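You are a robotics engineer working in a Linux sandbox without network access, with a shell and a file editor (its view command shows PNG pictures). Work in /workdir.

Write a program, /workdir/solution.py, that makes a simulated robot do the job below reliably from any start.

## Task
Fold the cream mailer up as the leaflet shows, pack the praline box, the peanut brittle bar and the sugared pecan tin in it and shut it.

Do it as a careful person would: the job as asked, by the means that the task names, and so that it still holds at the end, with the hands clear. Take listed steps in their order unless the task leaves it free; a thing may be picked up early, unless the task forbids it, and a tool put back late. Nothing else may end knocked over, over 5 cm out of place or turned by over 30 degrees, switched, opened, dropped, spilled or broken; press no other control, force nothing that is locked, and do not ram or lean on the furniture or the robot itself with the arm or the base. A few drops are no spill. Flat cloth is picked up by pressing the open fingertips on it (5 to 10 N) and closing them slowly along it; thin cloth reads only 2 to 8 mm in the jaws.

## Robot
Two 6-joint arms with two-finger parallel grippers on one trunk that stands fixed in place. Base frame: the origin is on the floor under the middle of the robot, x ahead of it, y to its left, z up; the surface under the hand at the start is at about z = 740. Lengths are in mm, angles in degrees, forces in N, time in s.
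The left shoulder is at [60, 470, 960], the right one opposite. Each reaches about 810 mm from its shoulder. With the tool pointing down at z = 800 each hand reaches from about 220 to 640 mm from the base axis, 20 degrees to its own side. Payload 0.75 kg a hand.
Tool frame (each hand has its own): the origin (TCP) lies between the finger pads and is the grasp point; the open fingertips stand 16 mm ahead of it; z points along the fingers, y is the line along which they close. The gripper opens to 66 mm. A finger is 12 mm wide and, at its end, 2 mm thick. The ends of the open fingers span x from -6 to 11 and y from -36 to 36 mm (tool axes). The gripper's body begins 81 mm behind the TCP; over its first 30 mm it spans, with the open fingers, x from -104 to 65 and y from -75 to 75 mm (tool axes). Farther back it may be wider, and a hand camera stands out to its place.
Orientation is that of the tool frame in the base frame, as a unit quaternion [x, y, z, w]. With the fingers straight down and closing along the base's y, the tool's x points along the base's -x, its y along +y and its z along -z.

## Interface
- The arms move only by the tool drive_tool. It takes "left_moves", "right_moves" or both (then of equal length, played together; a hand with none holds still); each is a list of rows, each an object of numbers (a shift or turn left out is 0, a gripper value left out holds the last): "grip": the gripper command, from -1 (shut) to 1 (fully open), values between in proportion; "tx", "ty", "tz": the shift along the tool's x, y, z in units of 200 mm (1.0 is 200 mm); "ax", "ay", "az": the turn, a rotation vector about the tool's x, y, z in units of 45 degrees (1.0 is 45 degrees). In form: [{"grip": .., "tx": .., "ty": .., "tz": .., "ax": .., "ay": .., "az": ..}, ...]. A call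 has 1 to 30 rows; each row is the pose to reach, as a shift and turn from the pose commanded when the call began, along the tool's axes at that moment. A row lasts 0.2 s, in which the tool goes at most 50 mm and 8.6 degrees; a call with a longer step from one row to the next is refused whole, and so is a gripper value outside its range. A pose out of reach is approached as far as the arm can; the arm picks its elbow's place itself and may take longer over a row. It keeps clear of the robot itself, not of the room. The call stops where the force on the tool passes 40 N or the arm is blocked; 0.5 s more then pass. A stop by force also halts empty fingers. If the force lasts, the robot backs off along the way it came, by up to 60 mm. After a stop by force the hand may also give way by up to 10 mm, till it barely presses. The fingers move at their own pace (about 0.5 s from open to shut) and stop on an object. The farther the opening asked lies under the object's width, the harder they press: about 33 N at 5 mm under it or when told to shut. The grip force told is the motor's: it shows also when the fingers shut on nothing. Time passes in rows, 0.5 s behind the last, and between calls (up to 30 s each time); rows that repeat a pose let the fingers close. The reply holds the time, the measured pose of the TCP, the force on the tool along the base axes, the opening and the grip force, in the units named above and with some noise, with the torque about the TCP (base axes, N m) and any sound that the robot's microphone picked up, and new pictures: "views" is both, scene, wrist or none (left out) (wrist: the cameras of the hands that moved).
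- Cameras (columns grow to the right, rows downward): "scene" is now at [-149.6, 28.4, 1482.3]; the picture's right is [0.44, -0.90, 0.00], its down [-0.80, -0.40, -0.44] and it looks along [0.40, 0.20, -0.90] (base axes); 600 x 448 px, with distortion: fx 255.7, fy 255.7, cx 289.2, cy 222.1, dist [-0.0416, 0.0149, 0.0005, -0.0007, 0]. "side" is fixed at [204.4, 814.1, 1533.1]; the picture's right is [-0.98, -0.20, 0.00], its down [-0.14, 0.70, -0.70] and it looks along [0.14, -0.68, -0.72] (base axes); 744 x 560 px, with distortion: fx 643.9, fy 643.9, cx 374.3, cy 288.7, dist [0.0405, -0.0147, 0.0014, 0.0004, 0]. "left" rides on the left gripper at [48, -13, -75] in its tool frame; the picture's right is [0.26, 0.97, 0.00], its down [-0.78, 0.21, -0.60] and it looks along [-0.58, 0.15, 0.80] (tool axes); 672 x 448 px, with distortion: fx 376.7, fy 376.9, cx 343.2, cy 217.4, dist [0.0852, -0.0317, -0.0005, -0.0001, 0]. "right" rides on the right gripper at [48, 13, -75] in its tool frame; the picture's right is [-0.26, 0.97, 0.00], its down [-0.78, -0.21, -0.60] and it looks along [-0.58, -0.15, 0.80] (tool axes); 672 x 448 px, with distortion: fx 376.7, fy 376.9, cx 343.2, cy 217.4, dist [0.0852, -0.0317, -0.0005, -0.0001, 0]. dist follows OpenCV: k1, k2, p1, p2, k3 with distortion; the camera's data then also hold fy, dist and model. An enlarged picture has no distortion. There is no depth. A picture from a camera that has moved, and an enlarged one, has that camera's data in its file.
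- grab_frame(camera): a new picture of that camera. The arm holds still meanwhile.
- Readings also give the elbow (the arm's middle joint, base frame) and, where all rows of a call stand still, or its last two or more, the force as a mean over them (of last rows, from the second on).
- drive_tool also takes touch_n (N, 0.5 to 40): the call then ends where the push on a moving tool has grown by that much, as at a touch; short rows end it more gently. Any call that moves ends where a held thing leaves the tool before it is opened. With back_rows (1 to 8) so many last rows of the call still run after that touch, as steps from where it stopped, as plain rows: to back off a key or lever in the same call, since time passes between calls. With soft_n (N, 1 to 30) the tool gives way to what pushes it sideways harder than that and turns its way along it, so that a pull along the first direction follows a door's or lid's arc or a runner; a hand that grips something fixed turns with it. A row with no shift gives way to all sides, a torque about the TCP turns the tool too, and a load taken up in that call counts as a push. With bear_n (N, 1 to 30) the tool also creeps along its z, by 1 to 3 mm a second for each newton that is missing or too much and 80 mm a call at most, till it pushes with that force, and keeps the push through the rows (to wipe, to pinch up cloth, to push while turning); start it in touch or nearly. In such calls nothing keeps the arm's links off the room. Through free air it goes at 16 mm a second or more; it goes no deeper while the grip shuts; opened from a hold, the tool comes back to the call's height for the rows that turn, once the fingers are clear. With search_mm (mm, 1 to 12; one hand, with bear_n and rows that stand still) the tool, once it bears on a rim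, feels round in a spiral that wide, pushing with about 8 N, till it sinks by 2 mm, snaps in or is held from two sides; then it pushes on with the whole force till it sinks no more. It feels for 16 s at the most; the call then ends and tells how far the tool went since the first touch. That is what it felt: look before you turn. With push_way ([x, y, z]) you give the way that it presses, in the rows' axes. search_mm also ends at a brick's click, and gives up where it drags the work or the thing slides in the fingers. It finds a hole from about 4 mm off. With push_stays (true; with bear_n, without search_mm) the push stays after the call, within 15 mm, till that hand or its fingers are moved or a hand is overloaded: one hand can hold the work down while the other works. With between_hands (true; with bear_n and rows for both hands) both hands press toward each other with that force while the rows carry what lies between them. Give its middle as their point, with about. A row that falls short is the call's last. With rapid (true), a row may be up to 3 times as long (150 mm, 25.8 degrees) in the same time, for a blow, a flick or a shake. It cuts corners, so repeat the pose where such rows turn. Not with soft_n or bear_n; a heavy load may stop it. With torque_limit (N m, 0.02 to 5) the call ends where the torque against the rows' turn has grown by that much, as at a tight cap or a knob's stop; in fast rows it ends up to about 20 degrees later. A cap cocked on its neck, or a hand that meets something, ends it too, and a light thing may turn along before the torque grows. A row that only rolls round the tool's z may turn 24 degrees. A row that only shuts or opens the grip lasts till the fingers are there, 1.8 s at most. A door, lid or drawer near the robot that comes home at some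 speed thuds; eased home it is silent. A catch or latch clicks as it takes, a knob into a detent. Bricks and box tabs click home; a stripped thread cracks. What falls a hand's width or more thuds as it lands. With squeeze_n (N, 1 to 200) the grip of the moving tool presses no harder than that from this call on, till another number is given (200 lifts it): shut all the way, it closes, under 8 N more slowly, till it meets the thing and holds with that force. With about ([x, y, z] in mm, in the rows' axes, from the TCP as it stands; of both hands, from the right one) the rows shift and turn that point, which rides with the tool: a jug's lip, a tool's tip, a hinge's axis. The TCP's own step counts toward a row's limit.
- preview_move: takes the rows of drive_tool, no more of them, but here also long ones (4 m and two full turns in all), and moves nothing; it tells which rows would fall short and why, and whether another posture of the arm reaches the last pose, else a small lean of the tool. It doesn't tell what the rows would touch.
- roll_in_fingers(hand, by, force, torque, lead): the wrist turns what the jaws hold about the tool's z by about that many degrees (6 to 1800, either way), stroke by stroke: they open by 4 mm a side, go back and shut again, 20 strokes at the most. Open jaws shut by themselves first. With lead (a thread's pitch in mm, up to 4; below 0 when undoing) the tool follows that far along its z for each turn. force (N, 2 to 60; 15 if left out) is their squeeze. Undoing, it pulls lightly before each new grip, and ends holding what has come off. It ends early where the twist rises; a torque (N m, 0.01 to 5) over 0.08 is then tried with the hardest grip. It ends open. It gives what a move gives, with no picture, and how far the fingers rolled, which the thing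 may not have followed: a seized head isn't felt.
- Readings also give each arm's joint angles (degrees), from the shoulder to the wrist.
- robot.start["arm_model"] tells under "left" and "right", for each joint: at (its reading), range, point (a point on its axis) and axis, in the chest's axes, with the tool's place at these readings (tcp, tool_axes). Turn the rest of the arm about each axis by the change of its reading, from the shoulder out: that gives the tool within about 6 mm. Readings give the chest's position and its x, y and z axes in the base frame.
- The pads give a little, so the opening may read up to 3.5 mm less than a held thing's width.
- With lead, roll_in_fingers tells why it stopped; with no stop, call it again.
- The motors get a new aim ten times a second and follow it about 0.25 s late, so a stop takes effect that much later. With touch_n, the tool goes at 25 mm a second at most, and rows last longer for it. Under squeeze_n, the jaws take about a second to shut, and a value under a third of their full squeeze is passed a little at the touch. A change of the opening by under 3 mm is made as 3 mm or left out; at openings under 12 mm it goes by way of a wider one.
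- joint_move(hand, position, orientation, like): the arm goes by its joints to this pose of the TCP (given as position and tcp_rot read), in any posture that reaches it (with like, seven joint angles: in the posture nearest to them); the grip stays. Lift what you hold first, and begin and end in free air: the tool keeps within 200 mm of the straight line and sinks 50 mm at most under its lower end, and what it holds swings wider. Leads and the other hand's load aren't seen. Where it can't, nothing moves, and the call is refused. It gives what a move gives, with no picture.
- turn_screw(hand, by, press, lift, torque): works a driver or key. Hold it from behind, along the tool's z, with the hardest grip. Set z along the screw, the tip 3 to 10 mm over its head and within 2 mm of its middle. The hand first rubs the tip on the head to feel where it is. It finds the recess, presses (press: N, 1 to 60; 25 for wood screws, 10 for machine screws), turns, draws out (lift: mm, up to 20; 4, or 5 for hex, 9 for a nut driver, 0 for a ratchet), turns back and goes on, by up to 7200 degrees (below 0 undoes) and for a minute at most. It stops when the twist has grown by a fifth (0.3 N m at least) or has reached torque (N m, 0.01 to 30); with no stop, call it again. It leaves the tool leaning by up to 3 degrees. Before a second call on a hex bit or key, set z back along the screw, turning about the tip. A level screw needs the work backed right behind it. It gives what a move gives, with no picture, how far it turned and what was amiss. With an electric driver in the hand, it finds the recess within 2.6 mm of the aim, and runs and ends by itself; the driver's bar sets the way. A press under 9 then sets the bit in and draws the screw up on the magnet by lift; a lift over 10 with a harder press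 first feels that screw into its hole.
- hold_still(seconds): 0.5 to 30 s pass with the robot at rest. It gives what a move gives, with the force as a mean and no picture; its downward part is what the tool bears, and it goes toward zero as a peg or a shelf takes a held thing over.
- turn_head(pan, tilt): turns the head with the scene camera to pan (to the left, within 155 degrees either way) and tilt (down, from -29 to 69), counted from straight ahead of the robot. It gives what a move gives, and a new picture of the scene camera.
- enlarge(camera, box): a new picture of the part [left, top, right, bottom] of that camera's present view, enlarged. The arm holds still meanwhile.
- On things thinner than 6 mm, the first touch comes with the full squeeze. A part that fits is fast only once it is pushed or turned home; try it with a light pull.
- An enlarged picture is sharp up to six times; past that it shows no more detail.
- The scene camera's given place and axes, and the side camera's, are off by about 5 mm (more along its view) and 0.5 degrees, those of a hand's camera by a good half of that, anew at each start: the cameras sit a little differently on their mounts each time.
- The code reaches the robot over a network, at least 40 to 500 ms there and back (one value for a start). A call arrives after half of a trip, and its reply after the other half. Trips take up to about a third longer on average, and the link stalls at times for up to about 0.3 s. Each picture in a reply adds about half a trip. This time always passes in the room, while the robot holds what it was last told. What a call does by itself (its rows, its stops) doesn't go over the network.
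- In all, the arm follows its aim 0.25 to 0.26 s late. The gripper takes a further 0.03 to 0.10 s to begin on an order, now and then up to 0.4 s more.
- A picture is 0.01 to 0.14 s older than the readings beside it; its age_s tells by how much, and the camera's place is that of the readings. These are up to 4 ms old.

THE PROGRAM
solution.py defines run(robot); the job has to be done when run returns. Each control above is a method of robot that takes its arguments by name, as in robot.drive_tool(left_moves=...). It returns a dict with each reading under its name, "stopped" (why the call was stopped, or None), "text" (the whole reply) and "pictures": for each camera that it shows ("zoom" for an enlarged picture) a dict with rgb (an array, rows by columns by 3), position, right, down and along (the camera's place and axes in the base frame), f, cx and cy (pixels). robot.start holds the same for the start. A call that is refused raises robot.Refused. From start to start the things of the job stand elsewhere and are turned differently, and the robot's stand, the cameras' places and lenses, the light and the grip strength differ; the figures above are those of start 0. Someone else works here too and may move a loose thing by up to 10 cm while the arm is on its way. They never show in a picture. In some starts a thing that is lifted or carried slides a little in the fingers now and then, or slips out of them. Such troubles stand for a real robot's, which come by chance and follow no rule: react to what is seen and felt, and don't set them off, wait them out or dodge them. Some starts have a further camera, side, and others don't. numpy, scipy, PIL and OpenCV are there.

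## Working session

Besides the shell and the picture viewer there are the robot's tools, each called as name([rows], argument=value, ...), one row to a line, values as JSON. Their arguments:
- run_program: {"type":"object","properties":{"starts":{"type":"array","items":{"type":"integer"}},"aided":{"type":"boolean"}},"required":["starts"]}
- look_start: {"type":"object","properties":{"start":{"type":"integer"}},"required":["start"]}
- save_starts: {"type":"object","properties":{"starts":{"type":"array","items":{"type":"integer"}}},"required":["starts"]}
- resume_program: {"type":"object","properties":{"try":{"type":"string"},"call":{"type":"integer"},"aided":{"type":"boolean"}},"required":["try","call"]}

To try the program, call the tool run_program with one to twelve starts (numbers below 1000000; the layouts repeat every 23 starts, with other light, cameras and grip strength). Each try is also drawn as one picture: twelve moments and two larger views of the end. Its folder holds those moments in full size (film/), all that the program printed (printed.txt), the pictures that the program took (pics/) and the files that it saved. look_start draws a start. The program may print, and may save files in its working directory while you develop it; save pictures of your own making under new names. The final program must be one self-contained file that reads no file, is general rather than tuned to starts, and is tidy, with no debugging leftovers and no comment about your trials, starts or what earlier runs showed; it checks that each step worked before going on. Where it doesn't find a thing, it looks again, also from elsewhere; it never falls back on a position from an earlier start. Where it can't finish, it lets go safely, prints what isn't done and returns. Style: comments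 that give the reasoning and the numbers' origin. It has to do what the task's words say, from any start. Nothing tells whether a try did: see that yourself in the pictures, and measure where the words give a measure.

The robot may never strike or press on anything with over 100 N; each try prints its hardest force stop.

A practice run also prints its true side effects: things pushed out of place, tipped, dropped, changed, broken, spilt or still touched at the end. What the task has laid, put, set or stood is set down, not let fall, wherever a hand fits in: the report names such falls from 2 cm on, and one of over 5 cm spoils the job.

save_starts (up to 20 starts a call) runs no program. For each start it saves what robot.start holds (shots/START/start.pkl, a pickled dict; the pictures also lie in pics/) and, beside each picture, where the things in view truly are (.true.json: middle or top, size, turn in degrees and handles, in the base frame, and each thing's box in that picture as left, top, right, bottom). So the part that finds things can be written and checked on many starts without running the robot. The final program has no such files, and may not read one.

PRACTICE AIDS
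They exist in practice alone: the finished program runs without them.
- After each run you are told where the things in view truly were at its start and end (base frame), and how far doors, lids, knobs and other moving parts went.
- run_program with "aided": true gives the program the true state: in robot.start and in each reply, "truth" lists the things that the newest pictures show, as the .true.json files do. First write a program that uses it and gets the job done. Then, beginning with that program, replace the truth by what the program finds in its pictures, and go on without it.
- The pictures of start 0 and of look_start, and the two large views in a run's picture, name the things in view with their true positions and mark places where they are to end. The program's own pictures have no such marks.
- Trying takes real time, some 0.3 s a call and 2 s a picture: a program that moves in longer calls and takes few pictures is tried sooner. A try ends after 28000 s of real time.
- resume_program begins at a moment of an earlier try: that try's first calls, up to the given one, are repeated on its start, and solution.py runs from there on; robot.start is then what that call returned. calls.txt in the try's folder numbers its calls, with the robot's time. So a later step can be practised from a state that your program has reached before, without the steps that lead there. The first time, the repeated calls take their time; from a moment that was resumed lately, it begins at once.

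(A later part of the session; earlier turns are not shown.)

```bash
cd /workdir; cat src/d_eyes.py src/e_place.py
```

```text
def leaning(side, out, back):
    """Direction, in the mailer's frame, of fingers whose wrist leans to their own side and toward the lid."""
    return unit([-side * np.tan(np.radians(out)), -np.tan(np.radians(back)), -1])


WORK_YAW = -90      # the mailer is worked with its lid away from the robot
PARKING = np.array([270, 480, 960])     # the left hand's place out of the scene camera's way
# Lean outward, lean back and the hand camera's bearing (0 ahead, 90 inward), like those of the work.
LOOKS = ((5, 0, -90), (0, -15, -45), (10, -20, 0), (25, 5, 0), (25, 0, 90), (50, 10, 80),
         (60, 0, 100), (15, 15, 150), (35, 5, 165))


class Eyes(Rig):
    """Looks at things, and learns where the cameras and the hands truly are."""

    def __init__(self, robot):
        super().__init__(robot)
        self.scene_error = np.zeros(6)
        self.mount = {}
        self.box = None         # the mailer, with its floor down
        self.tilt = 0           # how far the floor is in fact raised about the back crease

    def parked(self, hand):
        return np.linalg.norm(self.arm[hand].aim[0] - PARKING * [1, -SIDE[hand], 1]) < 40

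    def park(self, hand):
        if not self.parked(hand):
            self.jump(hand, PARKING * [1, -SIDE[hand], 1], axes(-Z, Y))

    def face_table(self):
        self.scene = View(self.call("turn_head", pan=0, tilt=55)["pictures"]["scene"])

    def enlarged(self, points, margin=0):
        """A new, enlarged scene picture that holds these points."""
        uv = self.scene.pixels(np.array(points, float), nudged(self.scene.camera, self.scene_error))
        box = np.r_[np.maximum(uv.min(0) - margin, 0), np.minimum(uv.max(0) + margin, self.scene.size - 1)]
        picture = self.call("enlarge", camera="scene", box=[int(v) for v in box])["pictures"]["zoom"]
        return View(picture, nudged(camera_of(picture), self.scene_error))

    def overview(self):
        return self.enlarged([(x, y, TABLE) for x in (190, 850) for y in (-600, 600)])

    def look_flat(self):
        """Finds the flat blank, first roughly on the whole table and then from close."""
        for _ in range(3):
            self.box, seen = find_blank(self.overview())
            if seen > 0.55:
                view = self.enlarged(np.c_[RIM[1], np.zeros(len(RIM[1]))] @ self.box.R.T + self.box.origin, 8)
                self.box, seen = find_blank(view)
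            if seen > 0.55:
                return view
            for hand in HANDS:
                self.park(hand)
        raise Trouble("the flat mailer is not to be seen")

    def look(self, expected=None):
        self.box = self.box.folded(expected or {})
        view = self.enlarged([self.box.at(x, y, z) for x in (-235, 235) for y, z in ((-125, 0), (-125, 60), (260, 0), (130, 215))])
        self.fit(view, expected or {})

    def hand_view(self, hand, picture=None):
        """A new picture of the hand's camera, placed by the true fingertips."""
        picture = picture or self.call("grab_frame", camera=hand)["pictures"][hand]
        (p, R), mount = self.where(hand), self.mount[hand]
        return View(picture, (R @ mount[0], p + R @ mount[1]))

    def learn_mount(self, hand):
        for _ in range(3):
            picture = self.call("grab_frame", camera=hand)["pictures"][hand]
            (p, R), camera = self.arm[hand].read(self.reading), camera_of(picture)
            self.mount[hand], seen = find_mount(View(picture, (R.T @ camera[0], R.T @ (camera[1] - p))))
            if seen > 0.8:
                return
            # Black fingers show only against something bright.
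            self.jump(hand, self.box.origin + [0, -SIDE[hand] * 100, 150], axes(-Z, Y))
        raise Trouble(f"the {hand} camera does not show its fingers")

    def sightings(self, hand):
        """From several postures: the joints as read, and the fingertips' pose as the blank shows it."""
        s, mount, found = SIDE[hand], self.mount[hand], []
        target = np.array([380, 0, TABLE]) + np.clip(self.box.at(0, 45, 0) - [380, 0, TABLE], -60, 60)
        for out, back, turn in LOOKS:
            z, camera = rot_z(WORK_YAW) @ leaning(s, out, back), rot_z(s * turn) @ X
            R = axes(z, np.cross(z, camera), camera)
            # From 320 mm most of the blank fits the picture.
            p = target - R @ (320 * mount[0][:, 2] + mount[1])
            p[0], p[2] = min(p[0], 480), max(p[2], TABLE + 130)
            if joint_room(self.arm[hand].joints(p, R)) < 3:
                continue
            self.jump(hand, p, R)
            view, (p, R) = self.hand_view(hand), self.where(hand)

            def model(x):
                turned, moved = nudged((R, p), x)
                return self.box, (turned @ mount[0], moved + turned @ mount[1])

            x, spread, seen, sought = align(view, mailer_outline(view, model), [3, 3, 5, 12, 12, 12, 0.5],
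                                            (60, 40, 24, 12, 6, 4, 4))
            if seen > max(35, 0.75 * sought):
                found.append((hand, inverse(hand, *self.arm[hand].read(self.reading)), nudged((R, p), x), spread[:6, :6]))
        self.park(hand)
        return found

    def calibrate(self):
        """Finds each joint's zero and the scene camera's error, with the flat blank as the target."""
        for _ in range(3):
            before = self.box
            found = [sighting for hand in HANDS for sighting in self.sightings(hand)]
            view = self.look_flat()
            moved = np.linalg.norm(self.box.at(0, 200, 0) - before.at(0, 200, 0)) + np.linalg.norm(self.box.origin - before.origin)
            if moved < 4 and all(sum(s[0] == hand for s in found) >= 3 for hand in HANDS):
                break
        else:
            raise Trouble("the hand cameras do not show the blank well enough")

        def misfits(x):
            # The blank's own place is known only as well as the scene camera's.
            turn, out = rot_z(x[14]), [x / ([1, 1, 1, 2, 1.5, 4] * 2 + [8, 8, 1])]
            for hand, q, (seen_R, seen_p), spread in found:
                p, R = forward(hand, q + x[:12].reshape(2, 6)[HANDS.index(hand)])
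                seen_R, seen_p = turn @ seen_R, before.origin + [x[12], x[13], 0] + turn @ (seen_p - before.origin)
                misfit = np.r_[rotvec(seen_R.T @ R), seen_R.T @ (p - seen_p)]
                out.append(np.linalg.solve(np.linalg.cholesky(spread + np.diag([0.15] * 3 + [0.5] * 3) ** 2), misfit))
            return np.concatenate(out)

        x = least_squares(misfits, np.zeros(15), loss="soft_l1").x
        for hand, zero in zip(HANDS, x[:12].reshape(2, 6)):
            self.arm[hand].zero = zero
            self.arm[hand].shift = 1.2 * Z      # touches show the fingertips this much higher
        self.box = Mailer(before.origin + [x[12], x[13], 0], rot_z(x[14]) @ before.R)
        model = lambda x: (self.box, nudged(view.camera, x))
        self.scene_error = align(view, mailer_outline(view, model), [0.5, 0.5, 0.5, 4, 4, 7, 0.3], (40, 24, 12, 6, 4, 4))[0][:6]


def block(x, y, z):
    return np.stack(np.meshgrid(np.linspace(*x, 3), np.linspace(*y, 7), np.linspace(*z, 3)), -1).reshape(-1, 3)


# The gripper's rail, its camera and the bracket opposite, from the fingertips (tool axes).
HAND_BODY = np.vstack([block((-23, 15), (-75, 75), (-121, -94)), block((34, 61), (-25, 25), (-112, -87)),
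                       block((-116, -41), (-22, 22), (-155, -115))])
STAND_FRONT, STAND_TOP = 180, 833       # the robot's own stand
EASY = np.array([400, 350, TABLE])      # beside the work, in the middle of the left hand's reach


def level(v):
    return unit(np.asarray(v, float) * [1, 1, 0])


def reaching(along, lean):
    """Fingers that lean back against `along` and close across it; the camera is under them."""
    return axes(sin(lean) * along - cos(lean) * Z, np.cross(Z, along), -along)


def pressing(hand, p):
    """Shut fingers that press at p; they lean the more, the farther they have to reach."""
    away = (p - shoulder(hand)) * [1, 1, 0]
    return reaching(unit(away), np.interp(np.linalg.norm(away), (430, 690), (0, 43)))


def item_gap(name, centre, yaw, points):
    return -depth_in(centre[:2] + item_outline(name, yaw), points).max()


class Hands(Eyes):
    """Basic moves. Points and axes given to way() are in the mailer's frame."""

    table = leaflet = None      # their outlines
    carried = None              # hand, item, and the item's foot from the fingertips

    def way(self, p, R=None, width=None, push=(0, 0, 0), step=24):
        M = self.box.R
        return Way(self.box.at(*p), None if R is None else M @ R, width, M @ np.array(push, float), step)

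    def finger_way(self, p, R, width, other, **more):
        """The same for one finger's tip; the second finger lies toward `other` from it."""
        return self.way(p + R[:, 1] * np.sign(R[:, 1] @ other) * width / 2, R, width, **more)

    def stand_gap(self, p, R):
        body = HAND_BODY @ R.T + p
        return np.maximum(body[:, 0] - STAND_FRONT, body[:, 2] - STAND_TOP).min()

    def fits(self, hand, p, R):
        """Whether the arm reaches this pose, clear of its stand, the table and the leaflet."""
        body = HAND_BODY @ R.T + p
        return (joint_room(self.arm[hand].joints(p, R, loose=True)) > 3 and abs(inverse(hand, p, R)[5]) < 162
                and self.stand_gap(p, R) > 18 and body[:, 2].min() > TABLE + 22 and self.leaflet_gap(body) > 8)

    def leaflet_gap(self, points):
        return 999 if self.leaflet is None else -depth_in(self.leaflet, points).max()

    def pause(self, seconds):
        self.call("hold_still", seconds=seconds)

    def feel_down(self, *hands):
        """Sinks till the fingers rest on something, which shows in their falling behind the aim."""
        for depth in (11, 4, 4, 4):
            self.move_both({hand: [Way(self.arm[hand].aim[0] - depth * Z, step=3)] for hand in hands})
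            hands = [hand for hand in hands if self.where(hand)[0][2] - self.arm[hand].aim[0][2] < 2]
            if not hands:
                return
        raise Trouble(f"the {hands[0]} hand feels nothing under it")

    def press(self, hand, force):
        self.feel_down(hand)
        self.move(hand, Way(self.where(hand)[0], push=-force * Z))

    def lift_off(self, height, *hands):
        """The push ends first, or the fingers would drag what they pressed."""
        places = {hand: self.where(hand)[0] for hand in hands}
        self.move_both({hand: [Way(p + 2 * Z), Way(p + height * Z)] for hand, p in places.items()})


class Placer(Hands):
    """Moves the flat blank to where both hands can work it, and the sweets out of its way."""

    def survey(self):
        view = self.overview()
        self.table, self.leaflet = find_table(view, self.box)
        if self.table is None:
            raise Trouble("the table is not to be seen")
        self.items = {name: find_item(view, name, (170, -620), (760, 620)) for name in ITEMS}

    def locate(self, name):
        """An item's place and yaw, from the scene camera or else from a hand's camera."""
        for hand in HANDS:
            self.park(hand)
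        view = self.overview()
        centre, yaw, fit = find_item(view, name, (170, -620), (760, 620))
        for x, y in ((330, 330), (480, 250), (330, -330), (480, -250), (330, 60)):
            if fit > 0.5:
                break
            hand = "left" if y > 0 else "right"
            self.jump(hand, [x, y, TABLE + 280], reaching(level([x, y, 0] - shoulder(hand)), 0))
            centre, yaw, fit = find_item(self.hand_view(hand), name, (170, -620), (760, 620))
            self.park(hand)
        if fit <= 0.5:
            raise Trouble(f"the {name} is not to be seen")
        return centre, yaw

    def grasp(self, hand, name, centre, yaw):
        """A pose that takes the item across its width, steep enough to go into the mailer; or None."""
        away = level(centre - shoulder(hand))
        turns = range(-140, 141, 20) if ITEMS[name][0] == ITEMS[name][1] else wrap(yaw - bearing(away) + np.array([0, 180]))
        for lean in (12, 2):
            for turn in sorted(turns, key=abs):
                R = reaching(rot_z(turn) @ away, lean)
                p = centre + (4 + 5 * sin(lean)) * Z
                if all(self.fits(hand, p + R @ [x, 0, z], R) for x, z in ((0, 0), (0, -50), (60, -105))):
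                    return p, R
        return None

    def pull(self, hand, centre):
        """Slides an item that cannot be gripped where it lies toward the middle of the hand's reach."""
        start = centre + ITEM_HEIGHT * Z
        way = level(EASY * [1, -SIDE[hand], 1] - centre)
        R, end = pressing(hand, start), pressing(hand, start + 80 * way)
        if not self.fits(hand, start, R):
            raise Trouble("an item lies out of reach")
        self.jump(hand, start + 70 * Z, R)
        self.move(hand, Way(start + 10 * Z, width=0), Way())
        self.press(hand, 4)
        self.move(hand, Way(self.where(hand)[0] + 80 * way, end, push=2 * way - 4 * Z, step=8))
        self.lift_off(60, hand)

    def take(self, name):
        """Picks the item up by 30 mm."""
        centre, yaw = self.locate(name)
        for _ in range(6):
            hand = "left" if centre[1] > 0 else "right"
            self.park(OTHER[hand])
            pose = self.grasp(hand, name, centre, yaw)
            if pose:
                # It may have been moved since the overview, and the hand's camera is the more exact.
                # From here the item shows between the fingers.
                p, R = pose
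                self.jump(hand, p + R @ [60, 0, -105], R)
                self.move(hand, Way(p + R @ [50, 0, -60], width=66), squeeze_n=200)
                seen, turned, fit = find_item(self.hand_view(hand), name, centre - 120, centre + 120)
                if fit > 0.5 and np.linalg.norm(seen - centre) < 15 and abs(wrap(turned - yaw, 180)) < 10:
                    break
                self.move(hand, Way(p + R @ [60, 0, -105]))
            else:
                self.pull(hand, centre)
            centre, yaw = self.locate(name)
        else:
            raise Trouble(f"the {name} does not come to lie where it can be taken")
        p, R = p + seen - centre, rot_z(wrap(turned - yaw, 180)) @ R
        self.move(hand, Way(p - 35 * R[:, 2], R), Way(p, step=10))
        # Sweets dent from 7 N on.
        self.move(hand, Way(width=0), Way(), Way(), squeeze_n=5)
        self.carried = (hand, name, R.T @ (seen - p))
        self.check_load()
        self.move(hand, Way(p + 30 * Z, step=12))
        self.check_load()

    def check_load(self):
        hand, name, _ = self.carried
        if abs(self.reading[hand + "_width"] - ITEMS[name][1] + 1) > 5:
            raise Trouble(f"the {name} is not in the {hand} hand as it should be")

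    def set_down(self, p):
        """Lowers the load till it stands (the fingers then at p) and opens just clear of it."""
        hand, name, _ = self.carried
        self.move(hand, Way(p + 6 * Z, step=12), Way(p - 2 * Z, step=3), Way())
        self.check_load()
        self.move(hand, Way(self.where(hand)[0], width=ITEMS[name][1] + 5), Way(), Way(), squeeze_n=200)
        self.carried = None

    def stow(self, keep_clear):
        """Sets the load down on free table beside the work, turned so that it is easy to take again."""
        hand, name, offset = self.carried
        (p, R), easy = self.arm[hand].aim, EASY * [1, -SIDE[hand], 1]
        others = np.array([centre for other, (centre, _, fit) in self.items.items() if other != name and fit > 0.5] + [9e3 * Z])
        spots = [easy + [x, y, 0] for x in range(-100, 121, 20) for y in range(-160, 161, 20)]
        for spot in sorted(spots, key=lambda spot: np.linalg.norm(spot - easy)):
            if (depth_in(self.table, spot) < 70 or self.leaflet_gap(spot) < 130
                    or np.linalg.norm(others - spot, axis=1).min() < 125):
                continue
            for turn in (0, 20, -20, 40, -40, 60, -60, 80, -80):
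                facing = rot_z(bearing(spot - shoulder(hand)) - bearing(p - shoulder(hand)) + turn) @ R
                end, yaw = spot - facing @ offset, bearing(facing[:, 1]) + 90
                if (item_gap(name, spot, yaw, keep_clear) > 55 and self.grasp(hand, name, spot, yaw)
                        and self.arm[hand].reaches(Way(end + 30 * Z, facing), Way(end))):
                    self.move(hand, Way(end + 30 * Z, facing))
                    self.set_down(end)
                    self.move(hand, Way(end - 100 * facing[:, 2]))
                    self.items[name] = (spot, yaw, 1)
                    return
        raise Trouble(f"there is no free place for the {name}")

    def clear(self, boxes):
        """Moves an item that lies within a finger's room (40 mm) of the blank at these poses, if any does."""
        keep_clear = np.vstack([box.origin[:2] + RIM[1][::2] @ box.R[:2, :2].T for box in boxes])
        for name, (centre, yaw, fit) in self.items.items():
            if fit > 0.5 and item_gap(name, centre, yaw, keep_clear) < 40:
                self.take(name)
                self.stow(keep_clear)
                return True
        return False

    def work_place(self):
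        """As near x = 378 as the leaflet allows; nearer than 365 the stand is in the hands' way."""
        edge = np.argmax(depth_in(self.table, np.c_[np.arange(400), np.zeros(400)]) > 0)
        # A finger must not meet the table's edge just outside the blank's.
        wanted = 378 if edge < 254 else edge + 98
        best = (-np.inf,)
        for y in (0, -10, 10, -20, 20):
            for x in np.arange(wanted, 340, -1):
                box = Mailer([x, y, TABLE], rot_z(WORK_YAW))
                if self.leaflet_gap(np.vstack(blank_shape(box))) > 5:
                    best = max(best, (min(x, 370) - abs(y) / 9, box), key=lambda choice: choice[0])
                    break
        return best[1] if len(best) > 1 else box

    def route(self, goal):
        """Poses from here to the goal. The blank turns about its middle and keeps off the leaflet."""
        middle, turn = np.array([0, 45, 0]), wrap(goal.yaw - self.box.yaw)
        start, shift = self.box.at(*middle), goal.at(*middle) - self.box.at(*middle)
        count = int(max(abs(turn) / 3, np.linalg.norm(shift) / 8)) + 1
        boxes = [self.box]
        for u in np.arange(1, count + 1) / count:
            R = rot_z(self.box.yaw + u * turn)
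            box = Mailer(start + u * shift - R @ middle, R)
            box.origin[0] -= max(5 - self.leaflet_gap(np.vstack(blank_shape(box))), 0)
            boxes.append(box)
        return boxes

    def drag(self, route):
        """Slides the blank along as much of the route as both hands, pressed on it, can follow.

        One hand cannot turn it: the table's friction acts out at the panels' corners.
        """
        spots = [(s * x, y, CARD) for s in (-1, 1) for x, y in ((65, 0), (125, 0), (190, 0), (65, 75), (60, 150), (65, -75), (30, 220))]

        def poses(hand, spot):
            for box in route:
                p = box.at(*spot)
                R = pressing(hand, p)
                if not self.fits(hand, p, R) or depth_in(self.table, p) < 15 or -SIDE[hand] * p[1] < -190:
                    return
                yield p, R

        left, right = ([list(poses(hand, spot)) for spot in spots] for hand in HANDS)
        best = (1.0,)
        for a in left:
            for b in right:
                apart = [p[1] - q[1] > 80 and np.linalg.norm(p - q) > 150 for (p, _), (q, _) in zip(a, b)]
                count = (apart + [False]).index(False)
                if count and count - abs(np.linalg.norm(a[0][0] - b[0][0]) - 250) / 1000 > best[0]:
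                    best = (count - abs(np.linalg.norm(a[0][0] - b[0][0]) - 250) / 1000, a[:count], b[:count])
        if len(best) == 1:
            raise Trouble("the hands find no place to press the blank")
        paths = dict(zip(HANDS, best[1:]))
        for hand, path in paths.items():
            self.jump(hand, path[0][0] + 90 * Z, path[0][1])
        self.move_both({hand: [Way(path[0][0] + 10 * Z, width=0)] for hand, path in paths.items()})
        self.feel_down(*HANDS)
        ways = {}
        for hand, path in paths.items():
            off = self.where(hand)[0] - path[0][0]
            places = np.array([p + off for p, _ in path])
            # Card slides on the table at half the force that presses it.
            pulls = [3.5 * step / max(np.linalg.norm(step), 3) - 7 * Z for step in np.diff(places, axis=0)]
            ways[hand] = [Way(places[0], push=-7 * Z)] + [Way(p, R, push=pull) for p, (_, R), pull in zip(places[1:], path[1:], pulls)]
        self.move_both(ways)
        self.move_both({hand: [Way(2 * way[-1].p - self.where(hand)[0], push=way[-1].push, step=3)] for hand, way in ways.items()})
        self.lift_off(90, *HANDS)

    def place(self):
        for _ in range(14):
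            for hand in HANDS:
                self.park(hand)
            self.look_flat()
            self.survey()
            goal = self.work_place()
            route = self.route(goal)
            if self.clear(route):
                continue
            off = self.box.origin - goal.origin
            if abs(off[0]) < 3.5 and abs(off[1]) < 10 and abs(wrap(self.box.yaw - goal.yaw)) < 2.5:
                return
            self.drag(route)
        raise Trouble("the blank does not get to its place")
```

```bash
cd /workdir; cat src/f_fold.py
```

```text
WALL_TOP = 66.0     # height of the folded box's walls


def rolled(hand, a):
    """A side flap's three creases when its inner wall has turned by `a` from flat.

    The outer wall stops square against the ears; of the two creases above it the nearer yields first.
    """
    roll = max(a - 90, 0)
    return {hand + " outer": min(a, 90), hand + " top": np.interp(roll, (0, 90, 120, 180), (0, 80, 100, 90)),
            hand + " inner": np.interp(roll, (0, 90, 120, 180), (0, 10, 20, 90))}


class Holder(Placer):
    """One hand holds the light mailer down while the other folds it."""

    holder = (None, None)       # the hand, and what it holds

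    def enter(self, hand, way, height=110):
        """Takes up the posture beside the mailer, comes in at `height` and goes down to `way`."""
        x, y, z = self.box.local(way.p)
        z = max(z, height)
        self.jump(hand, self.box.at(SIDE[hand] * 230, y, max(z + 20, 130)), way.R, self.arm[hand].joints(way.p, way.R))
        self.move(hand, Way(self.box.at(x, y, z), way.R, way.width, step=38, loose=True), way)

    def leave(self, hand, height=110, along=0):
        """Draws the hand back along its fingers, then up and out to its own side."""
        p, R = self.where(hand)
        back = p + 2 * Z - along * R[:, 2]
        x, y, z = self.box.local(back)
        z = max(z, height)
        self.move(hand, Way(p + 2 * Z), Way(back), self.way([x, y, z], step=38),
                  Way(self.box.at(SIDE[hand] * 230, y, max(z, 110)), step=38, loose=True))
        self.park(hand)

    def release(self):
        (hand, what), self.holder = self.holder, (None, None)
        if what == "wall":
            self.move(hand, Way(self.where(hand)[0]), Way(width=30), Way(), Way())
            self.leave(hand, 100, 45)
        elif what:
            self.leave(hand, 120 if what == "top" else 40)

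    def hold(self, hand, what):
        if self.holder == (hand, what):
            return
        if self.holder == (hand, "floor") and what == "floor's back":
            self.lift_off(8, hand)      # so little that the lid's weight cannot tip the floor up
        else:
            self.release()
            self.look()
        before, self.holder = self.box, (hand, what)
        {"back": self.hold_back, "floor": self.hold_floor, "floor's back": self.hold_floor_back,
         "wall": self.hold_wall, "top": self.hold_top}[what](hand)
        self.look()
        if np.linalg.norm(self.box.origin - before.origin) > 15:
            raise Trouble("the mailer has moved")

    def hold_back(self, hand):
        """On the back wall as it lies flat. The crease next to the holder is the one that breaks."""
        s = SIDE[hand]
        self.enter(hand, self.way([s * 42, 69, CARD + 8], axes(leaning(s, 31, 18), rot_z(s * 12) @ X, -Y), 0), 50)
        self.press(hand, 24)

    def hold_floor(self, hand):
        """Brings the raised floor down, along its arc about the back crease. Under two tips it cannot turn."""
        s = SIDE[hand]
        arc = lambda a: [s * 18, 77 - 74 * cos(a), CARD + 74 * sin(a)]
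        self.enter(hand, self.way(arc(self.tilt + 12), axes(leaning(s, 46, 0), Y, s * X), 66), 120)
        self.move(hand, *[self.way(arc(a), step=8) for a in np.linspace(max(self.tilt, 6), 6, 5)])
        self.press(hand, 26)
        self.tilt = 0

    def hold_floor_back(self, hand):
        """Near the back crease, out of the way of the front wall as that is bent over."""
        s = SIDE[hand]
        R = axes(leaning(s, 28, 9), X, Y)
        if self.parked(hand):
            self.enter(hand, self.way([s * 20, 23 + self.tilt / 4, 12 + self.tilt / 3], R, 0), 130)
        self.move(hand, self.way([s * 20, 23, CARD + 8], R, 0))
        self.press(hand, 24)
        self.tilt = 0

    def hold_wall(self, hand):
        """Pinches the front wall, sets it upright and bears down on it. This leaves the floor free."""
        s, rest = SIDE[hand], self.box.angles["front"]

        def grip(a, r, width, **more):
            R = rot((90 - a) * X) @ axes(leaning(s, 20, 0), Y, -s * X)
            p = np.array([s * (32 + 0.36 * r), -44, CARD / 2]) + r * (sin(a) * Z - cos(a) * Y)
            return self.way(p, R, width, **more)

        self.enter(hand, grip(rest, 75, 36), 90)
        self.move(hand, grip(rest, 36, 36), Way(width=0), Way(), Way(), grip(89, 36, 0, step=3))
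        self.check_pinch(hand, "front wall")
        self.move(hand, Way(self.where(hand)[0], push=-14 * Z))
        self.box = self.box.folded({"front": 89})

    def hold_top(self, hand):
        """Two tips on a locked side wall, the only part that takes a firm push."""
        s = SIDE[hand]
        self.enter(hand, self.way([s * 85, -15, WALL_TOP + 10], axes(leaning(s, 30, 0), Y, -s * X), 44), 100)
        self.press(hand, 30)

    def check_pinch(self, hand, what):
        if self.reading[hand + "_width"] > 12:
            raise Trouble(f"the {hand} hand did not get the {what} by its faces")


class Folder(Holder):
    """Folds the blank up into an open box.

    A crease is stiff till it is first broken and soft after. It then springs back to about 0.6
    of the farthest angle that it was held at, so each wall is bent over to its stop near 141.
    """

    def scoop(self, hand, hinge, inward, length, camera, angle):
        """Lifts a flat panel by friction at its edge, to `angle` about the crease through `hinge`.

        Gives the function for the finger's further way: tip(angle, radius).
        """

        def tip(a, r, **more):
            R = axes(sin(lean) * inward - cos(lean) * Z, inward, camera)
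            return self.finger_way(hinge + r * (sin(a) * Z - cos(a) * inward), R, 66, inward, **more)

        def lift(*angles):
            # Along the panel enough push for friction; across it what breaks the crease, 0.28 N m.
            fading = ((20, 60), (6.5, 2)) if abs(inward[1]) > 0.5 else ((8, 25), (6.5, 3.5))
            for a in angles:
                chord, across = cos(a) * inward - sin(a) * Z, sin(a) * inward + cos(a) * Z
                push = np.interp(a, *fading) * chord + min(a / 15, 1, 22 / a) * 280 / length * across
                yield tip(a, length, step=1.2 + a / 6, push=push)

        # Leaning by over 20 degrees the finger rides over the edge, by under 10 it slips off.
        for lean in (15, 14, 13, 12, 11):
            start = tip(0, length + 6)
            if self.stand_gap(start.p, start.R) > 13:
                break
        self.enter(hand, Way(start.p + 9 * Z, start.R, 66), 50)
        if depth_in(self.table, self.box.at(*(hinge - (length + 6) * inward))) > 2:
            self.feel_down(hand)
            self.arm[hand].shift[2] -= np.clip(self.where(hand)[0][2] - start.p[2], -2, 2)
        nudge = np.degrees(7 / length)
        for again in (False, True):
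            self.move(hand, tip(0, length + 4, push=-2 * Z, step=3), tip(0, length, push=-2 * Z, step=2),
                      Way(push=self.box.R @ (7.5 * inward - 3 * Z)))
            if not again:
                # The crease's friction keeps a first small lift, so the second try gets under the edge.
                self.move(hand, *lift(nudge / 4, nudge / 2, nudge))
                self.move(hand, tip(nudge / 4, length, push=3 * inward, step=2), tip(nudge / 4, length + 5, step=3))
        self.move(hand, *lift(*[a for a in (1, 2, 4, 6, 9, 12, 16, 20, 25, 30, 35, 40, 50, 60, 70, 80) if a <= angle]))
        return tip

    def crease_back(self):
        """Floor and front wall are lifted as one, which breaks the back crease."""
        self.hold("right", "back")
        tip = self.scoop("left", np.array([-15, 44, 0]), Y, 150.3, -X, 80)
        self.pause(10)
        self.move("left", *[tip(a, 150.3, step=14) for a in (70, 60, 50, 44)], tip(40, 170))
        self.release()
        self.leave("left", 150)
        self.tilt = 38
        self.look({"back": 38})

    def crease_front(self):
        self.hold("right", "floor")
        tip = self.scoop("left", np.array([-26, -44, 0]), Y, 62.3, -X, 60)
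        self.move("left", *[tip(a, 62.3, step=8) for a in (50, 40, 30)], tip(25, 75))
        self.leave("left", 90)
        self.look({"front": 27})

    def fold_front(self):
        self.hold("right", "floor's back")
        hinge, rest = np.array([-24, -44, CARD / 2]), self.box.angles["front"]

        def tip(a, off=0, force=1.0):
            """A finger 14 mm behind the wall's edge; it leans aside as it nears the holder."""
            lean = np.interp(a, (30, 60, 110), (15, 25, 15))
            R = axes(leaning(-1, np.interp(a, (60, 110), (6, 20)), -lean), Y, -X)
            along, across = sin(a) * Z - cos(a) * Y, sin(a) * Y + cos(a) * Z
            slant = max(90 - lean - a, 0)
            p = hinge + 62.3 * along - CARD / 2 * across - 14 * (cos(slant) * along + sin(slant) * across) - off * Y
            push = force * np.clip(a - rest, 0, a / 2) / 10 * (across - np.interp(a, (90, 125), (0.7, 0)) * along)
            return self.finger_way(p, R, np.interp(a, (90, 120), (66, 40)), Y, step=7, push=push)

        self.enter("left", tip(rest, 12), 90)
        self.move("left", tip(rest, 1), *[tip(a) for a in (*range(40, 131, 10), 137, 142) if a > rest + 3])
        self.pause(10)
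        self.move("left", *[tip(a, force=(a - 85) / 56) for a in (130, 115, 100, 85)], tip(70, force=0))
        self.leave("left")
        self.look({"front": 85})

    def fold_back(self):
        """The lid, pinched from the side, is the lever; the table takes the push."""
        if self.box.angles["back"] < 60:
            self.hold("right", "floor's back")
        rest, flat = self.box.angles["back"], Mailer([0, 0, 0], np.eye(3))

        def grip(a, off=0, width=None, force=0.0, facing=0):
            p = flat.folded({"back": a}).on("lid", -62 - off, 171, CARD / 2)
            R = rot(max(a, facing) * X) @ axes(sin(65) * X - cos(65) * Y, Z, Y)
            return self.way(p, R, width, -force * np.interp(a, (50, 90, 143), (1, 3, 5)) * Z, step=12)

        # While the lid is low the hand keeps steeper than it, to stay off the table.
        self.enter("left", grip(rest, 88, 66, facing=68))
        self.move("left", grip(rest, 0, 66, facing=68), grip(max(rest, 44), 0, 50, facing=58),
                  grip(max(rest, 49), 0, 25), Way(width=0), Way(), Way(), Way())
        self.check_pinch("left", "lid")
        self.release()
        self.move("left", *[grip(a, force=1) for a in (*range(60, 131, 10), 137, 143) if a > rest])
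        self.pause(10)
        self.move("left", *[grip(a, force=(a - 85) / 56) for a in (130, 115, 100, 85)])
        self.move("left", Way(width=50), Way(), Way(), grip(85, 95))
        self.leave("left")
        self.look({"back": 82})

    def fold_ear(self, hand, wall):
        s, name, end = SIDE[hand], f"{hand} {wall} ear", 1 if wall == "back" else -1
        self.hold(OTHER[hand], "wall")

        def tip(a, force=3, off=0, out=0):
            """The shut fingers, low on the ear's outside, so that the wall takes little of the push."""
            swing = np.interp(a, (0, 150), (10, -15))
            R = self.box.R @ axes([-s * sin(51) * cos(swing), -end * sin(51) * sin(swing), -cos(51)], X, -Y)
            A, t = self.box.folded({name: a, wall: np.interp(a, (0, 90), (self.box.angles[wall], 90))}).frames()[name]
            across, deep = A[:, 2], self.box.R[:, 1]
            off += 5.5 * abs(across @ R[:, 0]) + 2 * abs(across @ R[:, 1])      # half the tip's size
            # Past square, a push toward the wall would bend that outward for good.
            push = force * (across - np.interp(a, (80, 120), (0, 1)) * (across @ deep) * deep)
            return Way(A @ [s * (119.8 + out), end * 66, 0] + t - off * across, R, 0, push, step=7)

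        rest = self.box.angles[name]
        self.enter(hand, tip(rest, 0, 10, 45), 90)
        self.move(hand, tip(rest, 0, 8), *[tip(a) for a in (*range(0, 136, 15), 145) if a >= rest - 3])
        self.pause(5)
        self.move(hand, *[tip(a, 0) for a in (130, 110, 90, 70)], self.way([s * 165, 0, 25]))
        self.leave(hand, 30)
        self.look({name: 84})

    def crease_side(self, hand):
        s = SIDE[hand]
        self.hold(OTHER[hand], "wall")
        tip = self.scoop(hand, np.array([s * 93.3, -22, 0]), -s * X, 128.7, Y, 40)
        self.move(hand, *[tip(a, 128.7, step=12) for a in (30, 20, 14)], tip(12, 142))
        self.leave(hand)
        self.look(rolled(hand, 14))

    def side_way(self, hand, a, leading, off=0, force=1):
        """A finger 15 mm behind the side flap's free edge: the one nearer the middle if `leading`."""
        s = SIDE[hand]
        lean = np.interp(a, (100, 180), (20, 0))
        # Leaning, the wrist runs out of roll, so the hand is turned a little as well.
        R = self.box.R @ axes(leaning(s, lean, np.interp(a, (40, 100), (0, -8))), rot_z(-s * 0.6 * lean) @ X, Y)
        A, t = self.box.folded(rolled(hand, a)).frames()[hand + " inner"]
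        inward = R[:, 1] * np.sign(R[:, 1] @ self.box.R @ (-s * X))
        face = unit(R[:, 2] - 0.42 * leading * inward)      # a finger's back slopes by 0.42
        down = face if face @ A[:, 2] < 0 and a < 120 else -s * A[:, 0]
        p = A @ [s * 222, -18, 0] + t + 15 * down - (off + 2 * leading * (a < 180)) * inward
        # At the end the other finger stays on the outer wall.
        width = 66 if a < 195 else 97 - s * self.box.local(p)[0]
        push = (np.interp(a, (10, 90, 100, 130, 180, 270), (0.5, 1.2, 3, 2, 2.5, 4)) * A[:, 2]
                - s * np.interp(a, (45, 70, 150, 180, 200), (2.5, 0, 0, -1.5, 0)) * A[:, 0])
        return Way(p + (-1 if leading else 1) * width / 2 * inward, R, width, force * push, step=8)

    def raise_side(self, hand):
        """With the trailing finger, as the leading one does not get under so low a flap."""
        self.hold(OTHER[hand], "wall")
        rest = self.box.angles[hand + " outer"]
        self.enter(hand, self.side_way(hand, rest, False, 14, 0), 60)
        self.move(hand, self.side_way(hand, rest, False, 1, 0),
                  *[self.side_way(hand, a, False) for a in (rest, 16, 20, 25, *range(30, 111, 10)) if a >= rest])
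        self.pause(5)
        self.move(hand, *[self.side_way(hand, a, False, 0, 0) for a in (90, 75, 60, 45)], self.side_way(hand, 40, False, 8, 0))
        self.leave(hand, 135)
        self.look(rolled(hand, 50))

    def roll_side(self, hand):
        """Rolls the flap over the ears, pinches the double wall and pushes its tab down into the slot."""
        self.hold(OTHER[hand], "wall")
        rest = sum(self.box.angles[f"{hand} {name}"] for name in ("outer", "top", "inner"))
        self.enter(hand, self.side_way(hand, rest, True, 14, 0), 135)
        angles = (rest, 45, 52, *range(60, 121, 10), 135, 150, 165, *range(180, 271, 10))
        self.move(hand, self.side_way(hand, rest, True, 1, 0), *[self.side_way(hand, a, True) for a in angles if a >= rest])
        out = SIDE[hand] * self.box.R[:, 0]
        self.move(hand, Way(self.where(hand)[0], width=0, push=3 * out), *[Way(push=3 * out)] * 3)
        # A light pinch lets the outer finger slide while the inner one takes its wall down.
        p = self.where(hand)[0]
        for squeeze, force in ((12, 18), (12, 26), (18, 32)):
            self.move(hand, *[Way(p, push=7 * out - force * Z)] * 4, squeeze_n=squeeze)
        self.move(hand, Way(self.where(hand)[0]))
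        self.move(hand, Way(width=40), Way(), Way(), squeeze_n=200)
        self.leave(hand)
        self.look(rolled(hand, 270))
```

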